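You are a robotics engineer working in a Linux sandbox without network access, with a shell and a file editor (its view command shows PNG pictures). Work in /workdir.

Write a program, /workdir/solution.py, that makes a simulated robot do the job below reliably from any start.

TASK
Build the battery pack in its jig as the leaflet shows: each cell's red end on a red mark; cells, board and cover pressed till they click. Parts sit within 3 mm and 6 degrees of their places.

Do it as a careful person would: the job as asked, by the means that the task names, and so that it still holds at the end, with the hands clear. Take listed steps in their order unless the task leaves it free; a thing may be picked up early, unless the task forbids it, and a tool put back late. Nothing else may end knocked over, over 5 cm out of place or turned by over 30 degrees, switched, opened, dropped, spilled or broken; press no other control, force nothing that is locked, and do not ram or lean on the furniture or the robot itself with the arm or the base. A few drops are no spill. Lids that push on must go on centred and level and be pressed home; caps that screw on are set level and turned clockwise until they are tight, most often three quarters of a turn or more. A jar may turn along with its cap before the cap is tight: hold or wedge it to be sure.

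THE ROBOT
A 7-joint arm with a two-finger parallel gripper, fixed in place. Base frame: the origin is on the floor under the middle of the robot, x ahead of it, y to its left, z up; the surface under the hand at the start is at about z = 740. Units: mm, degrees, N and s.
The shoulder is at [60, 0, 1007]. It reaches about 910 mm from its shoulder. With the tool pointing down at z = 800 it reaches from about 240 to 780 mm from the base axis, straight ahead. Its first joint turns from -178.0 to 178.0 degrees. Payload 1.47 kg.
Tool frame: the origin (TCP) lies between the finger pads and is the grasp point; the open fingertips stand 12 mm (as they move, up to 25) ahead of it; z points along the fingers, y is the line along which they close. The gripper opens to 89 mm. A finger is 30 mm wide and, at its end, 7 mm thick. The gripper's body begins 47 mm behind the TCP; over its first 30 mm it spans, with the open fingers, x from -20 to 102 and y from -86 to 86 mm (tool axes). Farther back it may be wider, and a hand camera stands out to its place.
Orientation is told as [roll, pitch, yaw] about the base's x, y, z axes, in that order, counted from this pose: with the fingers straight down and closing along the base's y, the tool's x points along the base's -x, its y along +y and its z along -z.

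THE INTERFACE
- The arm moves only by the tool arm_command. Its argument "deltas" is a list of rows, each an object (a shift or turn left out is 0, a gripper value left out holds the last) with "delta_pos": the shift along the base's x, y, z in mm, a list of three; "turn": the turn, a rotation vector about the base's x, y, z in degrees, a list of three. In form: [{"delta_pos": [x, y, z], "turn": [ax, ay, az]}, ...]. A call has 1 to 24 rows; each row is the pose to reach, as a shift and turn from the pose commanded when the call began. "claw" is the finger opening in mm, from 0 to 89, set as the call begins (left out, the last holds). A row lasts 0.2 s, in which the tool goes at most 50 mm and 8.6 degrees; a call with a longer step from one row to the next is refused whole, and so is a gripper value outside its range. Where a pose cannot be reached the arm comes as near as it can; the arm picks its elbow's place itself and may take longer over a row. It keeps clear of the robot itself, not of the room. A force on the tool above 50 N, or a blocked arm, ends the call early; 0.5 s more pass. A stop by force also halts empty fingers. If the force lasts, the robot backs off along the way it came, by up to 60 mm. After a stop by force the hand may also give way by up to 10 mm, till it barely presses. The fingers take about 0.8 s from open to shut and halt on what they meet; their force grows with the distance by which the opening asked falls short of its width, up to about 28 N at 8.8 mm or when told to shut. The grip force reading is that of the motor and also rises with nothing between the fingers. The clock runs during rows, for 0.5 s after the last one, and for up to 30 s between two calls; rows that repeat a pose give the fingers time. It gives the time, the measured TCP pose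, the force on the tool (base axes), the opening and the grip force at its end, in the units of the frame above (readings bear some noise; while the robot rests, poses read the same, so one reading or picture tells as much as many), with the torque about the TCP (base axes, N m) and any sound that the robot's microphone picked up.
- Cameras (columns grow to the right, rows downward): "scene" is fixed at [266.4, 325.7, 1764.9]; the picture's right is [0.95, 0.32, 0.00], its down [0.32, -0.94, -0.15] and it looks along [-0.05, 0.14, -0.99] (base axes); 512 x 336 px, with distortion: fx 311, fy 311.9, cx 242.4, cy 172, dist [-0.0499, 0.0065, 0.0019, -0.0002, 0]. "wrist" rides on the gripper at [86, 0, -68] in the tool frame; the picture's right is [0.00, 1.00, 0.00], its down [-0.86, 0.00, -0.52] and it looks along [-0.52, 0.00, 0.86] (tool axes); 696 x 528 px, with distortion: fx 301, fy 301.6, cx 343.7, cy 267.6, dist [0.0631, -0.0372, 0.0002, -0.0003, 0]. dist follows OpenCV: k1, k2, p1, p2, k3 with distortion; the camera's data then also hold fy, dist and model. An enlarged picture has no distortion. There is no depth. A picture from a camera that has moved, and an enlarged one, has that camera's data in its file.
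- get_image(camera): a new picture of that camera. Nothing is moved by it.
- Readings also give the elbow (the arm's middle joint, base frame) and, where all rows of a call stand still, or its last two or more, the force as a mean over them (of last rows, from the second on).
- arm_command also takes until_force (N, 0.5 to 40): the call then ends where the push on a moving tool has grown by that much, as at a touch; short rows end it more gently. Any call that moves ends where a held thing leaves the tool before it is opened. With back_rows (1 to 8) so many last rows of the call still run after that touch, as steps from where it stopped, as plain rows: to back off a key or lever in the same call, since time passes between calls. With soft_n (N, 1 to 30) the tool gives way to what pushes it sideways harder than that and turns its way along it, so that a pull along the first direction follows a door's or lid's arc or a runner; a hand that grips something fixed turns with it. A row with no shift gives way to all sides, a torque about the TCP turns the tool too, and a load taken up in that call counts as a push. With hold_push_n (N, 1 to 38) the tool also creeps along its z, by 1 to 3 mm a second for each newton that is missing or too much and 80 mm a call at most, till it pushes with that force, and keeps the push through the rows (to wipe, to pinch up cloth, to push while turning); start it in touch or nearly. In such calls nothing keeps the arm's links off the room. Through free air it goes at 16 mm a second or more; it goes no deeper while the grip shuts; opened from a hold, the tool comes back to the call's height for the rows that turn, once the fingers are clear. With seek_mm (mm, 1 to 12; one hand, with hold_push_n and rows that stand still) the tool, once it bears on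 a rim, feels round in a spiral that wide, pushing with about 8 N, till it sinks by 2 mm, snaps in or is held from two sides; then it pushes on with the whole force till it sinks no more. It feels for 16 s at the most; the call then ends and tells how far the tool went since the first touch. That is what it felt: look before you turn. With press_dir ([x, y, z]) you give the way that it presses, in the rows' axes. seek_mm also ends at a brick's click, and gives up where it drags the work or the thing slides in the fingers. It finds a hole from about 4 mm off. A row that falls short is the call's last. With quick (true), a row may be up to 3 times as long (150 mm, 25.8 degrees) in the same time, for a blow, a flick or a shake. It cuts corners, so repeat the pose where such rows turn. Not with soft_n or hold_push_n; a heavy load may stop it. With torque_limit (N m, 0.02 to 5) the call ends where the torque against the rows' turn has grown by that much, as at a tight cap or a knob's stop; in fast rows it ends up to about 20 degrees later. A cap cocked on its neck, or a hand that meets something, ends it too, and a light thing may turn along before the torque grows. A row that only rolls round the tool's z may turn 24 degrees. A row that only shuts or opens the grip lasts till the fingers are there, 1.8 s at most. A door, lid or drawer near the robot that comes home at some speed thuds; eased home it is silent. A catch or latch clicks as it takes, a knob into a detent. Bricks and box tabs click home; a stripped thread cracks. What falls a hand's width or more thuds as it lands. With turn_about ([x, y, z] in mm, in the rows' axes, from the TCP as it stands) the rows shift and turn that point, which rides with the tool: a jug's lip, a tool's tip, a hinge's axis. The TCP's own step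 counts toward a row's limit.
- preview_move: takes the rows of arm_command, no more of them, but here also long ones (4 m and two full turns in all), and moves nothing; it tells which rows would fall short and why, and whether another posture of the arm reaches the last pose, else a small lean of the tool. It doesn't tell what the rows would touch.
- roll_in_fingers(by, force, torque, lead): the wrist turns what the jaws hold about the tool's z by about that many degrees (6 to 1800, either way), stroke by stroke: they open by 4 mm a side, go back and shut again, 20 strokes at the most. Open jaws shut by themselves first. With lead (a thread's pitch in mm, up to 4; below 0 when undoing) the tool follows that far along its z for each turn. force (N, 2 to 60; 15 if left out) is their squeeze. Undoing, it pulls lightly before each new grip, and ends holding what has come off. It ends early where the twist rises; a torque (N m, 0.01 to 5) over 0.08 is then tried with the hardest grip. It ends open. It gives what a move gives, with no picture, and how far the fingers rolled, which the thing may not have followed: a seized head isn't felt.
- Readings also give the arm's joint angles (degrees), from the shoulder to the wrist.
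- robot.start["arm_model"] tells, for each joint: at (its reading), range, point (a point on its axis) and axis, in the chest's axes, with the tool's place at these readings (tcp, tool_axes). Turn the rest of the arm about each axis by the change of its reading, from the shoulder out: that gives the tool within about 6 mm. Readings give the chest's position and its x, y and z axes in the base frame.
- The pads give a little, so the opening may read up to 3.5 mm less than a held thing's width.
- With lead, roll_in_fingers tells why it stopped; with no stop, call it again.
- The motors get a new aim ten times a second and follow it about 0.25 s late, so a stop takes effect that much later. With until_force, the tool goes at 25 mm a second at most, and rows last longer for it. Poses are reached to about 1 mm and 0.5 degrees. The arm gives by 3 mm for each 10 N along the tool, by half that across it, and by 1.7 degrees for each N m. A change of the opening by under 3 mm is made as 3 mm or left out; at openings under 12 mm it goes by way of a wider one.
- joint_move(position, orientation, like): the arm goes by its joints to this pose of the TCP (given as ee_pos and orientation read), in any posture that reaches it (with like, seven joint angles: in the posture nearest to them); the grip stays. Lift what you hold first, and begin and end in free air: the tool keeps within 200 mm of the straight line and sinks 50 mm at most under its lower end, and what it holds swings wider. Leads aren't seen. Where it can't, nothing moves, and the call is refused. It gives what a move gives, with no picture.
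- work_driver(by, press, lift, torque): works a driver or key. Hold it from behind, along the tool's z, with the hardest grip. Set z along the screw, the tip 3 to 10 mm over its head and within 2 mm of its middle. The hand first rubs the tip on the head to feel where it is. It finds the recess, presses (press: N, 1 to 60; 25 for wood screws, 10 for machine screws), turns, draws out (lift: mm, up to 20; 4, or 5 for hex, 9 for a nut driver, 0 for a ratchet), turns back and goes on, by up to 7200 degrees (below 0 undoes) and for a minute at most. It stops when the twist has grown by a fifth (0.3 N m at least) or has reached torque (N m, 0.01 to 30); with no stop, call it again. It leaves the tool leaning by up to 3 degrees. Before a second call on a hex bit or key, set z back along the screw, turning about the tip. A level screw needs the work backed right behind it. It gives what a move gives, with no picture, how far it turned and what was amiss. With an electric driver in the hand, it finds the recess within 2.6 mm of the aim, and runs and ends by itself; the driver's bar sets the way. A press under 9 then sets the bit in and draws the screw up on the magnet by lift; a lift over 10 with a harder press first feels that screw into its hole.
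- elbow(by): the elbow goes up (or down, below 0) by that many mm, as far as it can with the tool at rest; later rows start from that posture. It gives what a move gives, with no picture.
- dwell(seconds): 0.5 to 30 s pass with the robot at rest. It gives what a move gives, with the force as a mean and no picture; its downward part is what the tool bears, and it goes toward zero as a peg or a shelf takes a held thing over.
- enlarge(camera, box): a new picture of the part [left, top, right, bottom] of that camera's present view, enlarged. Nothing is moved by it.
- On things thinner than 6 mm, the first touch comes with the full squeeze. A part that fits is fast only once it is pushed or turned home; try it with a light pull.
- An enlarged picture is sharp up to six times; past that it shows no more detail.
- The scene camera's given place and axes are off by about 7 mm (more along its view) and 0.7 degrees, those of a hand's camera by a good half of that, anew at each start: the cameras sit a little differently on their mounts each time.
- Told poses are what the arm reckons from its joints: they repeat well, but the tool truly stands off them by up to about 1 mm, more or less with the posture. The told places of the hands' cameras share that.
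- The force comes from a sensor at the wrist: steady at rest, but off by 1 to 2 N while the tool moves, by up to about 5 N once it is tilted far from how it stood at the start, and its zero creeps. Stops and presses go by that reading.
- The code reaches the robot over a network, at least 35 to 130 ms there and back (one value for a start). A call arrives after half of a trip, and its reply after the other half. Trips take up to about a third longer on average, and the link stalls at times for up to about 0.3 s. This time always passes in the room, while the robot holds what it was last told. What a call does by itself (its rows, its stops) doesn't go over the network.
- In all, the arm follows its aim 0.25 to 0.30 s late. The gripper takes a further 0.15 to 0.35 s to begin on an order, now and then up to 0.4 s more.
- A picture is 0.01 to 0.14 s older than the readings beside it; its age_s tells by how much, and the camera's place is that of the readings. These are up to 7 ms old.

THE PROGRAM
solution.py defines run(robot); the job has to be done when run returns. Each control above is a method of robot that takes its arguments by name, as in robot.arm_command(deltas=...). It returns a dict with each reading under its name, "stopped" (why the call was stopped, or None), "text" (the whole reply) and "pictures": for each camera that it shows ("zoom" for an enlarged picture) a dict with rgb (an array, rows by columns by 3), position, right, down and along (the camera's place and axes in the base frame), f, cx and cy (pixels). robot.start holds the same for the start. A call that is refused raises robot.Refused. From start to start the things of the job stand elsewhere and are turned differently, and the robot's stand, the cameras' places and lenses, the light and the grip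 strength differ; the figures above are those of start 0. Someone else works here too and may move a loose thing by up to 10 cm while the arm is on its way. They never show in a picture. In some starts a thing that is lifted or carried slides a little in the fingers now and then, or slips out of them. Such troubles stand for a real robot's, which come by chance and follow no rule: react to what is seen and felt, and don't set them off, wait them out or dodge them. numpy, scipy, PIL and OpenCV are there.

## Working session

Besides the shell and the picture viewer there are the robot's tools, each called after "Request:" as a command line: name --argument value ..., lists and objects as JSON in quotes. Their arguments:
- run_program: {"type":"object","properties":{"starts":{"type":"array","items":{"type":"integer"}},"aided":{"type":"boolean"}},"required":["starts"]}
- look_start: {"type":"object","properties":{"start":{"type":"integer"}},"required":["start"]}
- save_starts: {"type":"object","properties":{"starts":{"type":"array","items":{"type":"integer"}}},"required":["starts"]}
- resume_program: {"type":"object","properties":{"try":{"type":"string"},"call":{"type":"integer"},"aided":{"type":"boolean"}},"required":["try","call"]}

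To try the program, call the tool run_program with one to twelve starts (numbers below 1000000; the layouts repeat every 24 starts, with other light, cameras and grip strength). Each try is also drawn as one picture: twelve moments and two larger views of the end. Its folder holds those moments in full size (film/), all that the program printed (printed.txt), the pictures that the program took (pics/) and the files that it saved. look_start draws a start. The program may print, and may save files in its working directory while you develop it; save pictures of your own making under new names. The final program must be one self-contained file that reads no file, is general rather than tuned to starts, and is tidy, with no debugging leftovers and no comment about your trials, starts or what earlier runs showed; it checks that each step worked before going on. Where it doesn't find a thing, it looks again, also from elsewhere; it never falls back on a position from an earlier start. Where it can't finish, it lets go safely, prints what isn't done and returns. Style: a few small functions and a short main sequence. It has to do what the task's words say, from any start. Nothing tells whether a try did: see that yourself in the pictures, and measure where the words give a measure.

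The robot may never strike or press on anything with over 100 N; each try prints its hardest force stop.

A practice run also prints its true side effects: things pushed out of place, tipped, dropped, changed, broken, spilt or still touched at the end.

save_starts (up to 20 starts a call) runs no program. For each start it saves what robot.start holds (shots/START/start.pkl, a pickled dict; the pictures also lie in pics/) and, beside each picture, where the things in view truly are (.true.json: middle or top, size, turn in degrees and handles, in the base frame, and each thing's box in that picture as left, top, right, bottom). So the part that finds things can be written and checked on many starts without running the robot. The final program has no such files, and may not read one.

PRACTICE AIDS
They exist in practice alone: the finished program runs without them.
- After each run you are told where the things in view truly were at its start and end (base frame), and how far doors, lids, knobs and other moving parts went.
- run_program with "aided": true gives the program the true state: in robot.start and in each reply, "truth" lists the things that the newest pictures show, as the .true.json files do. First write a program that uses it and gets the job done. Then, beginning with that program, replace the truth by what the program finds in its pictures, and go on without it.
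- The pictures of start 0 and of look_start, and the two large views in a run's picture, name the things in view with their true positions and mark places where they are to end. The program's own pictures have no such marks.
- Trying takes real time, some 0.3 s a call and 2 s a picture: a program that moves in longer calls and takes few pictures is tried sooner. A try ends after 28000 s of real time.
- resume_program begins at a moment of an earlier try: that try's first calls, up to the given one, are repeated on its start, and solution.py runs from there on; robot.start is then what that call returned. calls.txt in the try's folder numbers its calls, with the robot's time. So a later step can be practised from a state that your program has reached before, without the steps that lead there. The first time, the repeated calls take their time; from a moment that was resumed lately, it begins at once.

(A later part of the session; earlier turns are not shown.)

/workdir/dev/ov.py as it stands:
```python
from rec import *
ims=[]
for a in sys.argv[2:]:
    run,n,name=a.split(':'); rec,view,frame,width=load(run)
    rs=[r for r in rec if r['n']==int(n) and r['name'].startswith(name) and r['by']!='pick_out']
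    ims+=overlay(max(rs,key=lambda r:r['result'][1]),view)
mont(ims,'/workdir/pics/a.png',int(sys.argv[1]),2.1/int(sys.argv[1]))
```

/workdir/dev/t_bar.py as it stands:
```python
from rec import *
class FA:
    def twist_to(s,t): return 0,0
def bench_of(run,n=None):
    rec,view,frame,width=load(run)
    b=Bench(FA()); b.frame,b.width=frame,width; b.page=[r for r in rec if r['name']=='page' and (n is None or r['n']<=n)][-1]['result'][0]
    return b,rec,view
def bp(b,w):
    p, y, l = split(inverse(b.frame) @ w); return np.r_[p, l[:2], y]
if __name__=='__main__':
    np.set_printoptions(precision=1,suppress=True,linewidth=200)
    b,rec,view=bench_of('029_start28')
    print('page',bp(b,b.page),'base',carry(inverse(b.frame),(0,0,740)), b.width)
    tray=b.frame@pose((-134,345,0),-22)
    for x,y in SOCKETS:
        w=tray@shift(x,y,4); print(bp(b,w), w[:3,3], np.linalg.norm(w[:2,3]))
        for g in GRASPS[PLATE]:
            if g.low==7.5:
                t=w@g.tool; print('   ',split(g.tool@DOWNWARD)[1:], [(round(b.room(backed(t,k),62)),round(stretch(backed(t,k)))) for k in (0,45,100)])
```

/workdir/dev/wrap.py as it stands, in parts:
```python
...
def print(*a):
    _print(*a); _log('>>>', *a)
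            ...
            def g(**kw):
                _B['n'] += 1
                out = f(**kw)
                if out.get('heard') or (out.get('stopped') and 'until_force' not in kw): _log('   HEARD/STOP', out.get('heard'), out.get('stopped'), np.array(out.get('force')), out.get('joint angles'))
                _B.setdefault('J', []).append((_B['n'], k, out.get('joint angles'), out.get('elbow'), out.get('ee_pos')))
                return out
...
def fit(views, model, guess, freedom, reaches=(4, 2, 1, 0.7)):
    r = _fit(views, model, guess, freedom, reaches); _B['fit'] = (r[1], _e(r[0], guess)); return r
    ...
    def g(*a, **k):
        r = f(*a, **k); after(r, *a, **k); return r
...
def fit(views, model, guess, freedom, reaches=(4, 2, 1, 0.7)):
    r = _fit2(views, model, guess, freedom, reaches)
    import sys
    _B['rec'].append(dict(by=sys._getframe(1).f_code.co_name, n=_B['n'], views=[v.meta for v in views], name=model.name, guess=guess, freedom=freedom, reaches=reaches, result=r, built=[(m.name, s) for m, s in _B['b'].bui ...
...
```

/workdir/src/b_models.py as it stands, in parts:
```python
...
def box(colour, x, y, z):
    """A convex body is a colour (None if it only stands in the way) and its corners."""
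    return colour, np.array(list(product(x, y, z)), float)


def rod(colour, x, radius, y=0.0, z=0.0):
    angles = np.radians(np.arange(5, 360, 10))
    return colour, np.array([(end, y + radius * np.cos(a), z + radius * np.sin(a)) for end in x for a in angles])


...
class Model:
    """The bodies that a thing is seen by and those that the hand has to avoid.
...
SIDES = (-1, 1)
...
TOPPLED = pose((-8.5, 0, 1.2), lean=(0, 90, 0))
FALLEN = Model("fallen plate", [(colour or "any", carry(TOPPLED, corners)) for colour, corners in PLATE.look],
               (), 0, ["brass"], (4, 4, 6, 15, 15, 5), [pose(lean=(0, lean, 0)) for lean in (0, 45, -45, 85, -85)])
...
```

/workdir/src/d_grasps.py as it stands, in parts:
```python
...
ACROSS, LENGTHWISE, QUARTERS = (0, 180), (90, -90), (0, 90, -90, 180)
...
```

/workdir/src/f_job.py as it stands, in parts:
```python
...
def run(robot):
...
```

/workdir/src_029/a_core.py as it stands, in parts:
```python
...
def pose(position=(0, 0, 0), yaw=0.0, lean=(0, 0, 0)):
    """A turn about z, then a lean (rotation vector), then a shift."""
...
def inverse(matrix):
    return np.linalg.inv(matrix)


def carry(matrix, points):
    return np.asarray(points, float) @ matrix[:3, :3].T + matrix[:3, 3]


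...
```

View /workdir/pics/a.png

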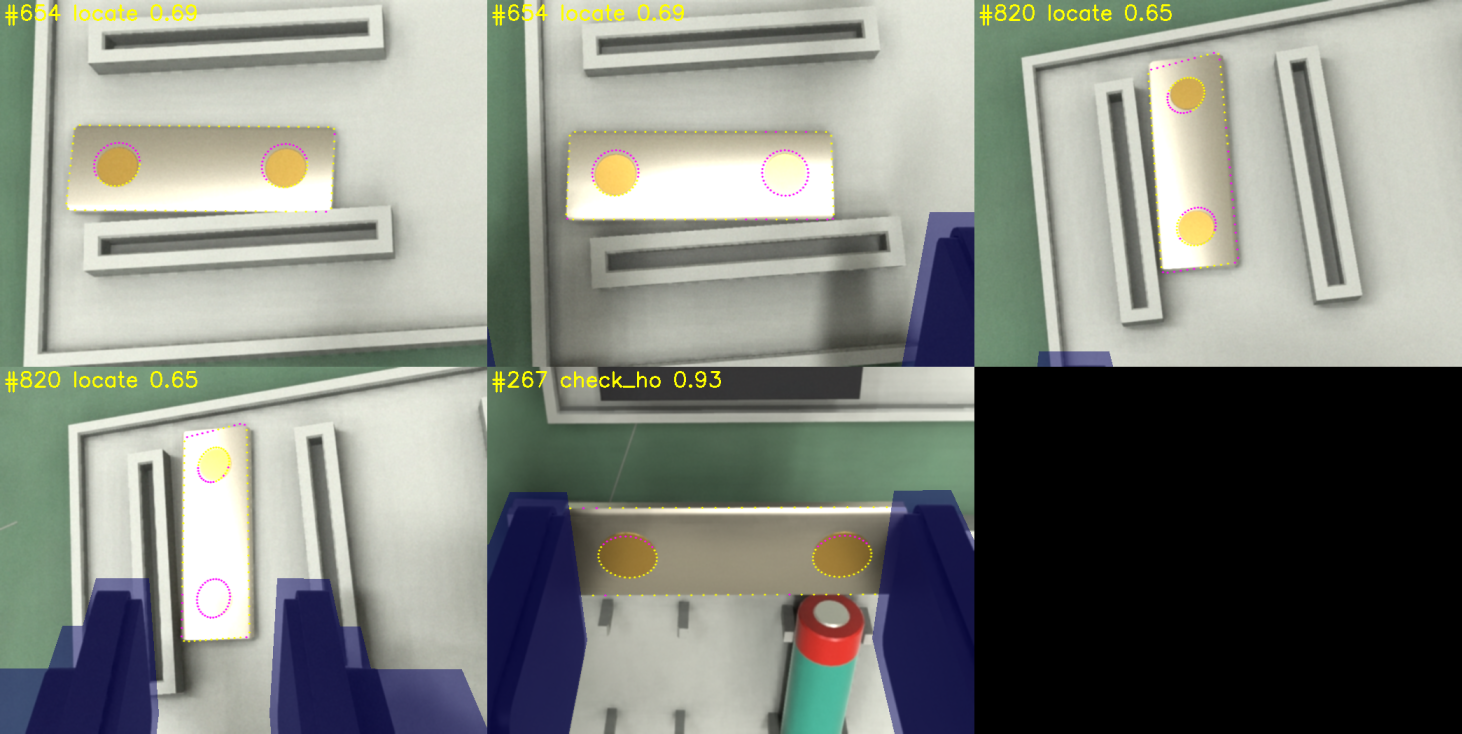

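```bash
cd /workdir/dev; python ov.py 3 035_start3:577:fallen 035_start3:820:fallen 035_start11:242:fallen; grep -n "touch True\|took\|locate fallen" ../runs/035_start3/log.txt | awk '{k=substr($3,2)+0; if(k>=577 && k<935) print}' | cut -c1-130 | head -20
```

```text
138:  698 #577   locate fallen plate share 0.74 [-429.1  305.1   20.7    9.1  -12.7  -16.8] moved [ -0.1  -0.    0.4   1.4 -11.1  
139:  702 #579   touch True tool-goal [-0.4 -0.5  2.8] z 789.8 F [-1.2 -0.2  1.3]
156:  774 #641   locate fallen plate share 0.73 [-428.9  305.2   21.5    9.   -13.   -16.8] moved [ 0.5  0.2  0.7 -0.7 -7.2 -0.3]
173:  862 #707   locate fallen plate share 0.72 [-422.2  302.2   20.5    9.   -12.9  -20. ] moved [  0.1  -0.1   0.5   1.8 -10.3  
174:  866 #709   touch True tool-goal [-0.7 -0.3  2.9] z 789.8 F [-0.5 -0.2  1.5]
188:  920 #758   locate fallen plate share 0.74 [-422.4  302.    20.6    8.6  -12.7  -19.8] moved [  0.   -0.2   0.9   1.1 -10.3  
191:  935 #766   touch True tool-goal [-1.1 -0.5  2.8] z 789.8 F [-0.4 -0.3  1.7]
205: 1000 #820   locate fallen plate share 0.71 [-422.3  302.2   21.    11.2   -6.9  -18.9] moved [ 0.2 -0.1  0.3  1.   2.  -0.2]
220: 1072 #875   locate fallen plate share 0.68 [-416.6  300.    20.4    9.2   -5.5  -21.9] moved [-0.4  0.5  0.4 -0.7 -3.8 -0.1]
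235: 1142 #930   locate fallen plate share 0.72 [-415.2  297.7   21.     8.7   -7.5  -32.5] moved [-0.1  0.3  1.   0.7 -6.3  0. ]
236: 1147 #933   took fallen plate w 16.7 cost 8.2 STAGE [ -0.  15.  24.   0.   0. -90.] dev [-0.2  0.   0.7] room 74 stretch 502 
```

View /workdir/pics/a.png

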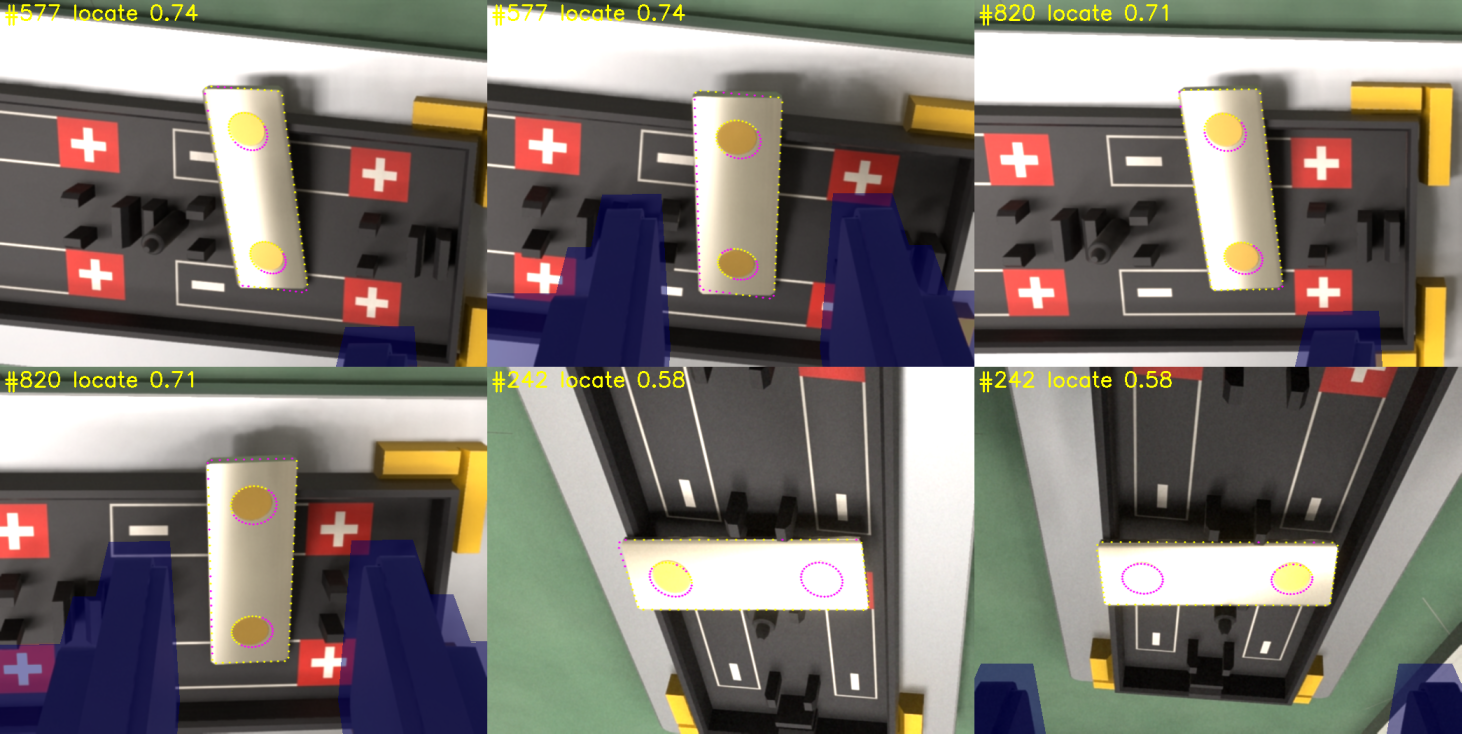

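```bash
cd /workdir/dev; cat > t41.py <<'E'
from t_bar import *
from multiprocessing import Pool
np.set_printoptions(precision=1,suppress=True,linewidth=200)
def fallen(z,r=4.5,half=25.7,th=1.2):
    look=[rod("brass", (i * th,), r, j * 16.5, z) for i in SIDES for j in SIDES]+[box(None, (-1, 1), (-half, half), (0, 17))]
    return Model("f",[(c or "any", carry(TOPPLED, k)) for c,k in look],(),0,["brass"],(4,4,6,15,15,5))
def job(run):
    b,rec,view=bench_of(run); out=[]
    rs=[r for r in rec if r['name']=='fallen plate' and len(r['views'])==2 and r['by']!='fit_lost']
    for n in sorted({r['n'] for r in rs})[:7]:
        q=[r for r in rs if r['n']==n]; r=max(q,key=lambda r:r['result'][1]); views=[view(v) for v in r['views']]; g=q[0]['guess']; s=''
        for z,rad,half in((8.8,4.5,25.7),(9.0,4.5,25.7),(9.0,4.4,25.5)):
            m=fallen(z,rad,half); F=[fit(views,m,g@pose(yaw=y),m.freedom,(5,3,2,1,.7)) for y in ACROSS]; w,sh=max(F,key=lambda f:f[1])
            s+=' | %.2f/%.2f %s'%(sh,min(f[1] for f in F),bp(b,w)[2:5])
        out.append('%s #%d%s'%(run[4:],n,s))
    return out
with Pool(8) as p:
    for o in p.map(job,['035_start%d'%k for k in (3,7,11,13,18)]): print('\n'.join(o))
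E
python t41.py
```

```text
start3 #203 | 1.00/0.91 [ 0.7 -1.8  1.4] | 1.00/0.93 [ 0.7 -2.4  1.9] | 0.98/0.98 [ 1.3 -2.9  2.2]
start3 #252 | 0.99/0.97 [ 0.8 -3.6  1.9] | 1.00/0.95 [ 0.8 -3.4  1.9] | 1.00/0.65 [ 1.2 -3.6  1.5]
start3 #426 | 0.57/0.53 [ 2.   0.7 -7.8] | 0.57/0.52 [ 2.   0.7 -7.9] | 0.60/0.54 [ 2.1  1.1 -7.7]
start3 #577 | 0.71/0.68 [ 20.6   9.7 -12.5] | 0.71/0.71 [ 20.9   8.7 -12.7] | 0.75/0.70 [ 20.8   8.6 -12.6]
start3 #641 | 0.73/0.69 [ 21.9  10.1 -11.3] | 0.71/0.70 [ 22.    9.8 -11.6] | 0.74/0.70 [22.  10.4 -9.8]
start3 #707 | 0.69/0.68 [ 20.8   8.8 -13.2] | 0.71/0.70 [ 20.7   8.3 -12.9] | 0.72/0.71 [ 20.6   8.2 -12.8]
start3 #758 | 0.71/0.71 [ 20.8   8.6 -12.9] | 0.73/0.72 [ 20.7   8.1 -12.6] | 0.75/0.73 [ 20.7   8.5 -12. ]
start7 #207 | 0.51/0.51 [15.3  0.8 -1. ] | 0.50/0.50 [15.3  0.9 -1.2] | 0.51/0.50 [15.4  1.8 -0.8]
start7 #225 | 0.87/0.74 [ 4.3 -0.  -2.3] | 0.83/0.82 [ 4.2 -0.1  1.4] | 0.85/0.67 [ 4.6 -0.2  1.4]
start7 #427 | 0.70/0.68 [19.8 -9.9 -2.9] | 0.71/0.71 [19.7 -9.2 -4.5] | 0.75/0.73 [19.8 -8.4 -5.5]
start7 #448 | 0.79/0.71 [ 3.9 -0.6  3.3] | 0.79/0.67 [ 3.8 -0.7  3.2] | 0.81/0.64 [ 4.1 -2.1  3.4]
start7 #654 | 0.69/0.68 [ 4.8 -1.7  0.9] | 0.70/0.68 [ 4.7 -1.5  0.6] | 0.72/0.68 [ 4.9 -0.8  1.6]
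start7 #712 | 0.57/0.56 [ 4.3 -4.3  5.2] | 0.57/0.57 [ 4.9 -1.3  0.3] | 0.66/0.61 [ 2.9 -0.8  6.2]
start7 #769 | 0.66/0.62 [ 5.1 -2.3  1.8] | 0.70/0.67 [ 4.7 -2.4  1.7] | 0.72/0.65 [3.9 0.3 1.7]
start11 #242 | 0.65/0.57 [25.7  0.4 15.4] | 0.66/0.57 [25.7  0.6 15.3] | 0.68/0.57 [25.7  0.5 15.4]
start11 #685 | 0.75/0.69 [25.  -5.5  4.8] | 0.75/0.61 [25.6 -3.9  5.1] | 0.84/0.60 [25.6 -3.9  5.1]
start11 #878 | 0.70/0.70 [19.8 12.3 -0.2] | 0.72/0.69 [20.7 11.4 -4.7] | 0.77/0.73 [20.2 11.6 -4.2]
start11 #895 | 0.72/0.70 [ 5.5  0.7 -4.1] | 0.72/0.68 [ 5.7  0.  -9. ] | 0.77/0.72 [ 5.7 -0.1 -8.7]
start11 #1179 | 0.65/0.56 [ 1.9  1.7 -8. ] | 0.62/0.55 [ 2.2  1.6 -7.9] | 0.66/0.55 [ 2.1  2.1 -7.6]
start13 #240 | 0.93/0.84 [ 1.6 -0.   3.1] | 0.83/0.79 [ 1.7 -0.1  6.3] | 0.85/0.83 [1.7 0.  6.3]
start13 #260 | 0.98/0.89 [4.5 0.2 2. ] | 0.98/0.96 [4.5 0.2 3.4] | 0.96/0.94 [5.1 0.2 3.3]
start18 #364 | 0.49/0.47 [22.2  4.5 24.5] | 0.50/0.47 [22.1  4.7 24.4] | 0.53/0.48 [22.   4.8 24.1]
start18 #382 | 0.52/0.51 [ 3.8  3.1 -8.1] | 0.53/0.48 [ 3.9  2.6 -8.3] | 0.57/0.45 [ 4.4  1.7 -8.3]
start18 #546 | 0.57/0.55 [22.1 -1.7 -3.7] | 0.56/0.54 [22.2 -1.8 -3.7] | 0.57/0.56 [22.  -0.8 -3.8]
start18 #624 | 0.71/0.70 [ 3.2  1.3 -0.8] | 0.70/0.68 [3.2 1.6 0.3] | 0.77/0.71 [ 4.  -4.1 -1.6]
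```

```bash
cd /workdir/dev; cat > t42.py <<'E'
from t_bar import *
from multiprocessing import Pool
np.set_printoptions(precision=1,suppress=True,linewidth=200)
def mk(parts): return Model("f",[(c, carry(TOPPLED, k)) for c,k in parts],(),0,["brass"],(4,4,6,15,15,5))
D=[rod("brass", (i * 1.1,), 4.4, j * 16.5, 8.5) for i in SIDES for j in SIDES]; S=box("any", (-1, 1), (-25.5, 25.5), (0, 17))
BOTH=mk(D+[S]); DM=mk(D+[(None,S[1])]); SM=mk([S])
def job(run):
    b,rec,view=bench_of(run); out=[]
    rs=[r for r in rec if r['name']=='fallen plate' and len(r['views'])>=2 and r['by'] in('fit_lost','<listcomp>')]
    rs=[r for r in rs if tuple(r['reaches'])==(5,3,2,1)]
    for n in sorted({r['n'] for r in rs})[:9]:
        q=[r for r in rs if r['n']==n]; r=max(q,key=lambda r:r['result'][1])
        if r['result'][1]<.6: continue
        views=[view(v) for v in r['views']]; g=r['result'][0]
        w,sh=fit(views,BOTH,g,BOTH.freedom,(2,1,.7)); fr=(1,.01,.01,.01,.01,.01)
        def off(vs): return (inverse(fit(vs,SM,w,fr,(1,.7))[0])@fit(vs,DM,w,fr,(1,.7))[0])[0,3]
        F=[fit(views,FALLEN,g@pose(yaw=y),FALLEN.freedom,(2,1,.7)) for y in ACROSS]
        out.append('%s #%d nv%d sh %.2f %s off %.2f each %s  hyp %.2f/%.2f'%(run[4:],n,len(views),sh,bp(b,w),off(views),np.round([off([v]) for v in views],2).tolist(),F[0][1],F[1][1]))
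    return out
with Pool(8) as p:
    for o in p.map(job,['035_start%d'%k for k in (3,4,7,11,13,18)]+['034_start51','034_start55']): print('\n'.join(o))
E
python t42.py
```

```text
start3 #187 nv3 sh 0.94 [-360.5  340.     0.8   -3.     1.9   55.2] off -0.03 each [-0.35, 0.3, -0.07]  hyp 0.88/0.94
start3 #243 nv3 sh 0.98 [-351.4  356.2    0.6    2.    -1.9   59.4] off 0.03 each [-0.08, -0.03, 0.13]  hyp 0.91/0.95
start3 #409 nv3 sh 0.75 [-300.1  348.5    1.5   -0.9    4.    12.4] off -0.05 each [-0.37, -0.04, -0.02]  hyp 0.70/0.71
start3 #568 nv3 sh 0.77 [-429.1  305.2   20.5   11.8   -1.5  -15.3] off 0.03 each [-0.25, 0.07, 0.05]  hyp 0.68/0.73
start3 #625 nv3 sh 0.73 [-429.7  305.3   21.5   11.8   -1.   -15.4] off -0.02 each [0.26, -0.2, 0.03]  hyp 0.67/0.67
start3 #691 nv3 sh 0.73 [-422.3  302.3   19.9   11.2   -1.8  -18.7] off -0.07 each [-0.61, -0.06, -0.02]  hyp 0.74/0.75
start3 #749 nv3 sh 0.76 [-422.3  302.4   19.8   11.2   -1.7  -18.7] off 0.02 each [-0.52, -0.02, 0.07]  hyp 0.75/0.73
start3 #811 nv3 sh 0.71 [-422.8  302.4   21.    12.    -1.2  -18.4] off -0.19 each [0.26, -0.2, -0.12]  hyp 0.65/0.64
start3 #865 nv3 sh 0.78 [-416.4  299.5   19.9   11.4   -1.4  -21.4] off 0.00 each [-0.2, -0.05, 0.06]  hyp 0.69/0.76
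start4 #189 nv3 sh 0.80 [-651.4  366.     0.8   -0.7   -0.4  -30.3] off 0.04 each [-0.07, 0.24, 0.06]  hyp 0.84/0.87
start4 #232 nv3 sh 0.78 [-651.2  365.8    0.6   -1.1   -1.8  -30.3] off 0.09 each [-0.02, 0.19, 0.15]  hyp 0.72/0.75
start4 #274 nv3 sh 0.72 [-650.7  366.     0.7   -4.4   -7.1  -30.2] off -0.09 each [0.15, -0.12, -0.26]  hyp 0.74/0.74
start4 #315 nv3 sh 0.75 [-650.9  365.7    0.1   -4.    -6.9  -30.2] off 0.02 each [-0.09, -0.07, 0.39]  hyp 0.76/0.76
start4 #357 nv3 sh 0.74 [-651.   366.3    1.2    1.6    2.9  -30.3] off -0.04 each [-0.11, 0.23, -0.19]  hyp 0.77/0.77
start4 #409 nv3 sh 0.80 [-650.7  365.8    0.8   -4.    -6.8  -30.3] off 0.00 each [0.15, -0.11, -0.35]  hyp 0.77/0.77
start4 #452 nv3 sh 0.75 [-651.2  365.9    0.6   -1.3   -2.   -30.2] off 0.17 each [-0.12, 0.19, 0.18]  hyp 0.84/0.84
start7 #198 nv3 sh 0.88 [-541.3  321.8   15.     2.    -1.6   50.3] off 0.08 each [0.02, 0.11, 0.16]  hyp 0.92/0.93
start7 #301 nv3 sh 0.85 [-513.6  178.4   12.3   -4.4  -88.8   -2.9] off 0.10 each [1.51, -0.24, 0.02]  hyp 0.91/0.86
start7 #418 nv3 sh 0.72 [-469.4  337.    19.    -9.5    0.3   16.5] off -0.00 each [-0.09, 0.22, -0.03]  hyp 0.66/0.74
start7 #535 nv3 sh 0.84 [-516.2  178.5   12.6    4.6   88.4   -2.9] off 0.07 each [0.75, -0.19, 0.26]  hyp 0.89/0.83
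start7 #645 nv3 sh 0.66 [-266.1  375.8    4.3   -1.4    1.8   12.6] off -0.01 each [0.01, -0.47, 0.03]  hyp 0.63/0.67
start7 #695 nv3 sh 0.69 [-266.6  375.7    4.    -0.4    1.5   13. ] off 0.00 each [-0.32, -0.52, 0.06]  hyp 0.71/0.73
start7 #760 nv3 sh 0.62 [-266.5  375.7    4.7   -0.3    1.7   13. ] off -0.00 each [0.1, -0.56, -0.0]  hyp 0.64/0.68
start7 #811 nv3 sh 0.63 [-266.5  375.9    3.1   -3.3    9.2   12.5] off 0.02 each [0.07, -0.14, 0.05]  hyp 0.64/0.69
start7 #865 nv3 sh 0.69 [-266.2  376.1    3.9   -0.4    2.9   13.2] off -0.18 each [-0.07, -0.05, -0.14]  hyp 0.65/0.71
start11 #225 nv3 sh 0.75 [-467.8  299.9   25.8    0.1   26.5 -174.9] off 0.47 each [-0.14, 0.67, 0.42]  hyp 0.80/0.69
start11 #669 nv3 sh 0.75 [-468.4  311.5   25.1   -2.6    4.3    5.7] off -0.22 each [-0.4, 0.15, -0.11]  hyp 0.63/0.75
start11 #862 nv3 sh 0.77 [-437.4  305.3   19.7   11.3   -5.3 -178.6] off -0.08 each [-0.05, 0.07, -0.26]  hyp 0.70/0.69
start13 #221 nv3 sh 0.82 [-386.4  419.4    0.8   -0.2   -5.8   -3. ] off -0.00 each [0.02, 0.01, -0.29]  hyp 0.77/0.78
start18 #207 nv3 sh 0.85 [-365.4  447.7    8.8  -15.7   89.2   10. ] off 0.14 each [0.19, 0.01, 0.16]  hyp 0.88/0.84
start18 #345 nv3 sh 0.70 [-448.8  302.7   22.9    2.3   31.4 -164.5] off 0.09 each [0.16, 0.69, 0.0]  hyp 0.68/0.63
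start18 #528 nv3 sh 0.66 [-335.   322.8   23.5   -1.3    2.8   -1.6] off -0.12 each [-0.1, -0.01, -0.09]  hyp 0.65/0.74
start18 #608 nv3 sh 0.73 [-469.9  142.1    4.4    3.7    0.3  -85.8] off -0.16 each [-0.12, 0.34, -0.14]  hyp 0.71/0.77
start51 #191 nv3 sh 0.89 [-327.5  191.5   11.5  -11.9  -40.1  -21.9] off 0.00 each [-0.12, 0.11, 0.16]  hyp 0.91/0.89
start55 #150 nv3 sh 0.83 [-322.9  147.4    4.3   -2.     2.2   16.8] off -0.13 each [-0.5, -0.19, -0.08]  hyp 0.77/0.88
start55 #194 nv3 sh 0.86 [-323.   147.6    4.3   -1.8    1.8   16.8] off -0.11 each [-0.4, -0.2, -0.09]  hyp 0.82/0.89
start55 #240 nv3 sh 0.79 [-323.   147.4    4.3   -1.9    1.7   16.9] off -0.06 each [-0.46, -0.13, -0.32]  hyp 0.76/0.86
start55 #286 nv3 sh 0.86 [-322.9  147.4    4.3   -2.     2.1   16.8] off -0.13 each [-0.42, -0.14, -0.09]  hyp 0.81/0.91
start55 #330 nv3 sh 0.89 [-323.1  147.6    4.2   -1.6    1.8   16.9] off -0.14 each [-0.42, -0.21, -0.11]  hyp 0.84/0.92
start55 #374 nv3 sh 0.84 [-322.8  147.3    4.3   -1.8    1.8   16.9] off -0.11 each [-0.48, -0.17, -0.13]  hyp 0.80/0.89
start55 #418 nv3 sh 0.84 [-322.9  147.4    4.    -1.7    1.6   16.9] off -0.13 each [-0.53, -0.18, -0.12]  hyp 0.80/0.89
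```

```bash
cd /workdir && wc -l src/*.py && cat src/a_core.py src/b_models.py
```

```text
  179 src/a_core.py
  141 src/b_models.py
  205 src/c_view.py
   81 src/d_grasps.py
  274 src/e_bench.py
  381 src/f_job.py
 1261 total
"""Builds the battery pack in its jig: shell, four contact plates, six cells, board, cover.

Poses are 4 x 4 matrices in the base frame; lengths are in mm and angles in degrees.
"""
from contextlib import suppress
from dataclasses import dataclass
from itertools import product

import cv2
import numpy as np
from scipy.optimize import least_squares
from scipy.spatial import ConvexHull
from scipy.spatial.transform import Rotation

BENCH_Z = 740.0
SHOULDER = np.array([60.0, 0.0, 1007.0])
UP = np.array([0.0, 0.0, 1.0])
DOWNWARD = np.diag([-1.0, 1.0, -1.0, 1.0])


class Trouble(Exception):
    """A step did not work as it should."""


# ---------------------------------------------------------------- poses

def pose(position=(0, 0, 0), yaw=0.0, lean=(0, 0, 0)):
    """A turn about z, then a lean (rotation vector), then a shift."""
    result = np.eye(4)
    result[:3, :3] = (Rotation.from_rotvec(lean, degrees=True)
                      * Rotation.from_rotvec(UP * yaw, degrees=True)).as_matrix()
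    result[:3, 3] = position
    return result


def split(matrix):
    """The position, yaw and lean that pose() would take to give this matrix."""
    axis = np.cross(UP, matrix[:3, 2])
    sine = np.linalg.norm(axis)
    lean = axis * np.degrees(np.arctan2(sine, matrix[2, 2])) / max(sine, 1e-9)
    level = pose(lean=-lean) @ matrix
    return matrix[:3, 3].copy(), np.degrees(np.arctan2(level[1, 0], level[0, 0])), lean


def shift(x=0.0, y=0.0, z=0.0):
    return pose((x, y, z))


def inverse(matrix):
    return np.linalg.inv(matrix)


def carry(matrix, points):
    return np.asarray(points, float) @ matrix[:3, :3].T + matrix[:3, 3]


def rotation_between(start, end):
    return Rotation.from_matrix(end[:3, :3] @ start[:3, :3].T).as_rotvec(degrees=True)


def apart(one, other):
    """The distance and the angle between two poses."""
    return np.linalg.norm(one[:3, 3] - other[:3, 3]), np.linalg.norm(rotation_between(one, other))


def wrap(angle):
    return (angle + 180) % 360 - 180


def azimuth(point):
    return np.degrees(np.arctan2(point[1] - SHOULDER[1], point[0] - SHOULDER[0]))


def raised(matrix, height):
    return shift(z=height - matrix[2, 3]) @ matrix


def fingertip(opening):
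    """How far the fingertips stand ahead of the TCP."""
    return np.interp(opening, [0, 6, 13, 25, 30, 40, 57, 70, 89],
                     [24.8, 25.2, 25.5, 25.5, 25.2, 24.4, 22, 19, 12.2])


# ---------------------------------------------------------------- the arm

class Arm:
    """Moves the tool to absolute poses and keeps the latest readings."""

    def __init__(self, robot):
        self.robot, self.reading, self.snaps = robot, robot.start, 0
        self.aim = self.tool

    @property
    def tool(self):
        result = shift(*self.reading["ee_pos"])
        result[:3, :3] = Rotation.from_euler("xyz", self.reading["orientation"], degrees=True).as_matrix()
        return result @ DOWNWARD

    @property
    def opening(self):
        return self.reading["gripper_width"]

    def command(self, rows, **options):
        self.reading = self.robot.arm_command(deltas=rows, **options)
        self.snaps += any(word in str(self.reading.get("heard")) for word in ("snap", "click"))
        return self.reading["stopped"]

    def twist_to(self, goal):
        """The turn about the vertical that leaves the last joint nearest its middle, and that joint's angle."""
        here = self.reading["joint angles"][6] + wrap(azimuth(goal[:3, 3]) - azimuth(self.aim[:3, 3]))
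        joint = wrap(here - split(goal @ DOWNWARD)[1] + split(self.aim @ DOWNWARD)[1])
        return here - joint, joint

    def path(self, goal, step):
        (start, yaw, lean), (end, _, end_lean) = split(self.aim @ DOWNWARD), split(goal @ DOWNWARD)
        twist = self.twist_to(goal)[0]
        if abs(wrap(twist)) < 20:
            twist = wrap(twist)
        count = max(np.linalg.norm(end - start) / step, np.hypot(twist, np.linalg.norm(end_lean - lean)) / 7.5, 1)
        return [pose(start + t * (end - start), yaw + t * twist, lean + t * (end_lean - lean)) @ DOWNWARD
                for t in np.linspace(0, 1, int(np.ceil(count)) + 1)[1:]]

    def rows(self, poses):
        return [{"delta_pos": (p[:3, 3] - self.aim[:3, 3]).tolist(), "turn": rotation_between(self.aim, p).tolist()}
                for p in poses]

    def follow(self, poses, **options):
        """Runs through the poses; tells why it was stopped, if it was."""
        for first in range(0, len(poses), 22):
            part = poses[first:first + 22]
            stopped = self.command(self.rows(part), **options)
            if stopped:
                line = part[-1][:3, 3] - self.aim[:3, 3]
                gone = (self.tool[:3, 3] - self.aim[:3, 3]) @ line / max(line @ line, 1e-6)
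                on_line = shift(*(gone * line)) @ self.aim
                self.aim = on_line if max(apart(on_line, self.tool)) < 2.5 else self.tool
                return stopped
            self.aim = part[-1]
        return None

    def move(self, goal, step=40, settle=0, **options):
        """A move through free air."""
        for _ in range(3):
            stopped = self.follow(self.path(goal, step) + [goal] * settle, **options)
            if stopped:
                raise Trouble("a move was stopped: " + stopped)
            if max(apart(self.tool, goal)) < 2:
                drift = 0.3 * (self.tool[:3, 3] - goal[:3, 3])
                self.aim = shift(*drift) @ goal @ pose(lean=0.3 * goal[:3, :3].T @ rotation_between(goal, self.tool))
                return
            self.aim = self.tool
        raise Trouble("a pose is out of reach")

    def touch(self, goal, force=4, step=3):
        """Goes toward the goal till something resists; tells whether something did."""
        return bool(self.follow(self.path(goal, step), until_force=force))

    def grip(self, opening):
        self.command([{"delta_pos": [0, 0, 0]}], claw=float(opening))

    def is_twisted(self):
        """Whether the elbow has wandered far aside or the wrist has flipped."""
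        joints = self.reading["joint angles"]
        return abs(joints[2]) > 55 or abs(joints[4]) > 100

    def reaches(self, goal):
        poses = self.path(goal, 40)[1::2] + [goal]
        return "would fall short" not in self.robot.preview_move(deltas=self.rows(poses[-24:]))

    def unwind(self, goal):
        """Goes to the goal by the joints, ending with the elbow straight above the arm."""
        heading = azimuth(goal[:3, 3])
        like = [heading, 0, 0, 110, 0, 75, wrap(heading - split(goal @ DOWNWARD)[1] - 180)]
        angles = Rotation.from_matrix((goal @ DOWNWARD)[:3, :3]).as_euler("xyz", degrees=True)
        self.reading = self.robot.joint_move(position=goal[:3, 3].tolist(), orientation=angles.tolist(),
                                             like=[float(angle) for angle in like])
        self.aim = self.tool


# ---------------------------------------------------------------- what things look like

# Ranges of log(red / green), log(blue / green), log brightness (once the mat reads MAT) and local contrast.
MAT = np.log([76.0, 100.0, 86.0])
COLOURS = {
    "red": ((0.35, 9), (-0.6, 9), (-9, 9)),
    "teal": ((-9, -0.48), (-0.3, 9), (-9, 9)),
    "green": ((-9, -0.45), (-9, -0.3), (-9, 9)),
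    "olive": ((-0.4, 0.05), (-9, -0.24), (-9, 0.15)),
    "laminate": ((-9, 0.05), (-9, -0.22), (-9, 0.4), (-9, -0.05)),
    "gold": ((-0.12, 0.6), (-9, -0.38), (-9, 9)),
    "brass": ((-0.12, 9), (-9, -0.45)),
    "grey": ((-0.13, 0.3), (-0.3, 0.3), (-0.4, 9)),
    "white": ((-0.13, 0.3), (-0.3, 0.3), (0.05, 9)),
    "dark": ((-0.2, 0.4), (-0.3, 0.4), (-9, -0.1)),
    "shiny": ((-0.2, 0.35), (-0.5, 0.3), (-0.6, 9), (0.03, 9)),
    "any": ((-9, 9),),
}


def box(colour, x, y, z):
    """A convex body is a colour (None if it only stands in the way) and its corners."""
    return colour, np.array(list(product(x, y, z)), float)


def rod(colour, x, radius, y=0.0, z=0.0):
    angles = np.radians(np.arange(5, 360, 10))
    return colour, np.array([(end, y + radius * np.cos(a), z + radius * np.sin(a)) for end in x for a in angles])


def span(middle, half):
    return middle - half, middle + half


def basin(x, y, floor, rim, height):
    """A floor with a rim of that width and height round it; x and y are half its length and width."""
    return ([box(None, (-x, x), (-y, y), (0, floor))]
            + [box(None, (-x, x), (side * y, side * (y - rim)), (0, height)) for side in SIDES]
            + [box(None, (side * x, side * (x - rim)), (-y, y), (0, height)) for side in SIDES])


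def tray(x, y, fittings=()):
    return [box("grey", (-x, x), (-y, y), (0, 7))], basin(x, y, 4, 3.5, 7) + list(fittings)


def top_points(corners):
    """Points on the top of a box."""
    low, high = corners.min(axis=0), corners.max(axis=0)
    x, y = (np.linspace(low[k], high[k], int((high[k] - low[k]) / 2.5) + 2) for k in (0, 1))
    return np.array(list(product(x, y, high[2:])))


class Model:
    """The bodies that a thing is seen by and those that the hand has to avoid.

    height is that of its origin over the bench; freedom tells how far it may lie from a first estimate,
    and turns are the ways in which it may have landed after a fall.
    """

    def __init__(self, name, look, bulk=(), height=0, cues=None, freedom=(3, 3, 0.3, 0.1, 0.1, 2), turns=()):
        self.name, self.look, self.bulk, self.height = name, look, bulk, height
        self.freedom, self.turns = freedom, turns
        self.cues = cues or {colour for colour, _ in look if colour}
        self.faces = [ConvexHull(corners).equations if np.linalg.matrix_rank(corners - corners[0], 0.01) == 3
                      else None for _, corners in look]
        self.corners = np.vstack([corners for _, corners in look])
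        self.size = np.abs(self.corners).max(axis=0)
        self.tops = np.vstack([np.zeros((0, 3))] + [top_points(corners) for _, corners in bulk])

    def among(self, others):
        """This model, partly hidden by other models at the given poses in its frame."""
        screens = [(None, carry(where, corners)) for model, where in others for _, corners in model.bulk]
        return Model(self.name, self.look + screens, (), self.height, self.cues, self.freedom)


SIDES = (-1, 1)
SLOTS = (-103.5, -34.5, 34.5, 103.5)
BAYS = [(x, y) for y in (16.5, -16.5) for x in (-69, 0, 69)]
SOCKETS = [(x, 32.5) for x in (-63, -21, 21, 63)]

BRACKETS = [box("gold", (i * x, i * 120.2), (j * y, j * 36.2), (0, 7))
            for i in SIDES for j in SIDES for x, y in ((113.2, 13), (97, 29.2))]
JIG = Model("jig", BRACKETS, BRACKETS + [box(None, (-132, 132), (-46, 46), (-12, 0))], 12)

MARKS = [box("red", span(x + 20.85, 7.2), span(y, 6.25), (2.6,)) for x, y in BAYS]
PLUSES = [box("white", span(x + 20.85, i), span(y, j), (2.6,)) for x, y in BAYS for i, j in ((4, 1.1), (1.1, 4))]
WALLS = box("dark", (-112.5, 112.5), (-28.5, 28.5), (0, 11))
PINS = [box(None, span(side * 42, 2.5), (-2.5, 2.5), (0, 24)) for side in SIDES]
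MINUSES = [box("white", span(x - 20.15, 4), span(y, 1.1), (2.6,)) for x, y in BAYS]
CLIPS = [box(None, span(x, 16.5), (-6.5, 6.5), (0, 11)) for x in SLOTS]
SHELL = Model("shell", MARKS + PLUSES + MINUSES + [WALLS], basin(112.5, 28.5, 2.5, 2, 11) + CLIPS + PINS, 4,
              ["red", "dark"], (3, 3, 4, 10, 3, 2))
PRINT = Model("marks", MARKS + PLUSES, cues=["red"], freedom=(5, 5, 5, 1, 1, 2))

DISCS = [rod("brass", (i * 1.2,), 4.5, j * 16.5, 8.8) for i in SIDES for j in SIDES]
SHEET = box(None, (-1, 1), (-25.7, 25.7), (0, 17))
PLATE = Model("contact plate", DISCS + [SHEET], [SHEET], 4, freedom=(3, 3, 0.5, 0.3, 3, 2))
TOPPLED = pose((-8.5, 0, 1.2), lean=(0, 90, 0))
FALLEN = Model("fallen plate", [(colour or "any", carry(TOPPLED, corners)) for colour, corners in PLATE.look],
               (), 0, ["brass"], (4, 4, 6, 15, 15, 5), [pose(lean=(0, lean, 0)) for lean in (0, 45, -45, 85, -85)])
RIDGE = Model("top of a plate", [box("shiny", (-1, 1), (-25.7, 25.7), (17,))])

CAN = [rod("teal", (-32.1, 21.9), 9.1), rod("red", (21.9, 31.9), 9.1)]
CELL = Model("cell", CAN, [box(None, span(0, 32.5), span(0, 9), span(0, 9))], 11, freedom=(3, 3, 4, 0.01, 6, 3))

STRIPS = [box("green", x, (-6.5, 6.5), (0, 1.6)) for x in ((-65, -1), (29, 65))]
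CONNECTOR = box("grey", (-1, 29), (-6.3, 6.3), (1.6, 13))
CHIPS = [box("dark", span(x, 3.5), (-3, 3), (1.6, 2.6)) for x in (-56.2, -28.2, -16.2, 55)]
CONTACTS = [box("dark", span(14 + 3.5 * k, 0.5), (-4, 4), (13,)) for k in range(-3, 4)]
BOARD = Model("board", STRIPS + [CONNECTOR] + CHIPS + CONTACTS, STRIPS + [CONNECTOR], 2, ["green"],
              (4, 4, 6, 8, 8, 3))
ON_EDGE = pose((0, -0.8, 0), lean=(-90, 0, 0))
FACES = [box("any", (-65, 65), (-6.5, 6.5), (0, 1.6)), box("laminate", (-64, 64), (-6, 6), (0.2, 1.4)),
         box("olive", (-64.9, 64.9), (-6.4, 6.4), (0,)), ("any", CONNECTOR[1])]
TUMBLED = Model("tumbled board", [(colour, carry(ON_EDGE, corners)) for colour, corners in FACES],
                (), 0, ["laminate"], (4, 4, 6, 15, 8, 3),
                [pose(yaw=yaw) @ pose(lean=(roll, 0, 0)) for yaw in (0, 180) for roll in (0, 90, -90, 180)])

LID = box("dark", (-112.5, 112.5), (-28.5, 28.5), (0, 15))
COVER = Model("cover", [LID, box("white", (-100.5, -16), (-20, 20), (15,))], [LID], 4, freedom=(3, 3, 4, 10, 3, 2))

SHELL_TRAY = Model("shell tray", *tray(125, 88))
PEGS = [box(None, span(x + i * 24, 2), span(y + j * 11, 1.5), (0, 14))
        for x in (-50, 50) for y in (-52, 0, 52) for i in SIDES for j in SIDES]
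CELL_TRAY = Model("cell tray", *tray(108, 88, PEGS))
HOLDERS = ([box(None, span(x, 4), span(y, 29), (0, 10)) for x, y in SOCKETS]
           + [box(None, span(side * 22, 6), span(-41, 6), (0, 12)) for side in SIDES])
PLATE_TRAY = Model("plate tray", *tray(85, 73, HOLDERS))
LEAFLET = Model("leaflet", [box("grey", (-210, 210), (0, 40), (0,))])
PAGE = Model("page", [("grey", np.array([(x, z / 2, z) for x in (-210, 210) for z in (0, 120)], float))],
             freedom=(40, 5, 0.1, 0.5, 0.1, 3))


def fingers(opening, margin=0.8):
    """The fingers in the tool's frame, as boxes."""
    inner, tip = opening / 2 - margin, fingertip(opening) + margin
    pieces = ((15, 7, 0, 12), (15, 10, 12, 22), (16, 22, 22, 45), (18, 42, 45, 75))
    return [box(None, span(0, x + margin), (side * inner, side * (inner + thick + 2 * margin)), (tip - far, tip - near))
            for side in SIDES for x, thick, near, far in pieces]
```

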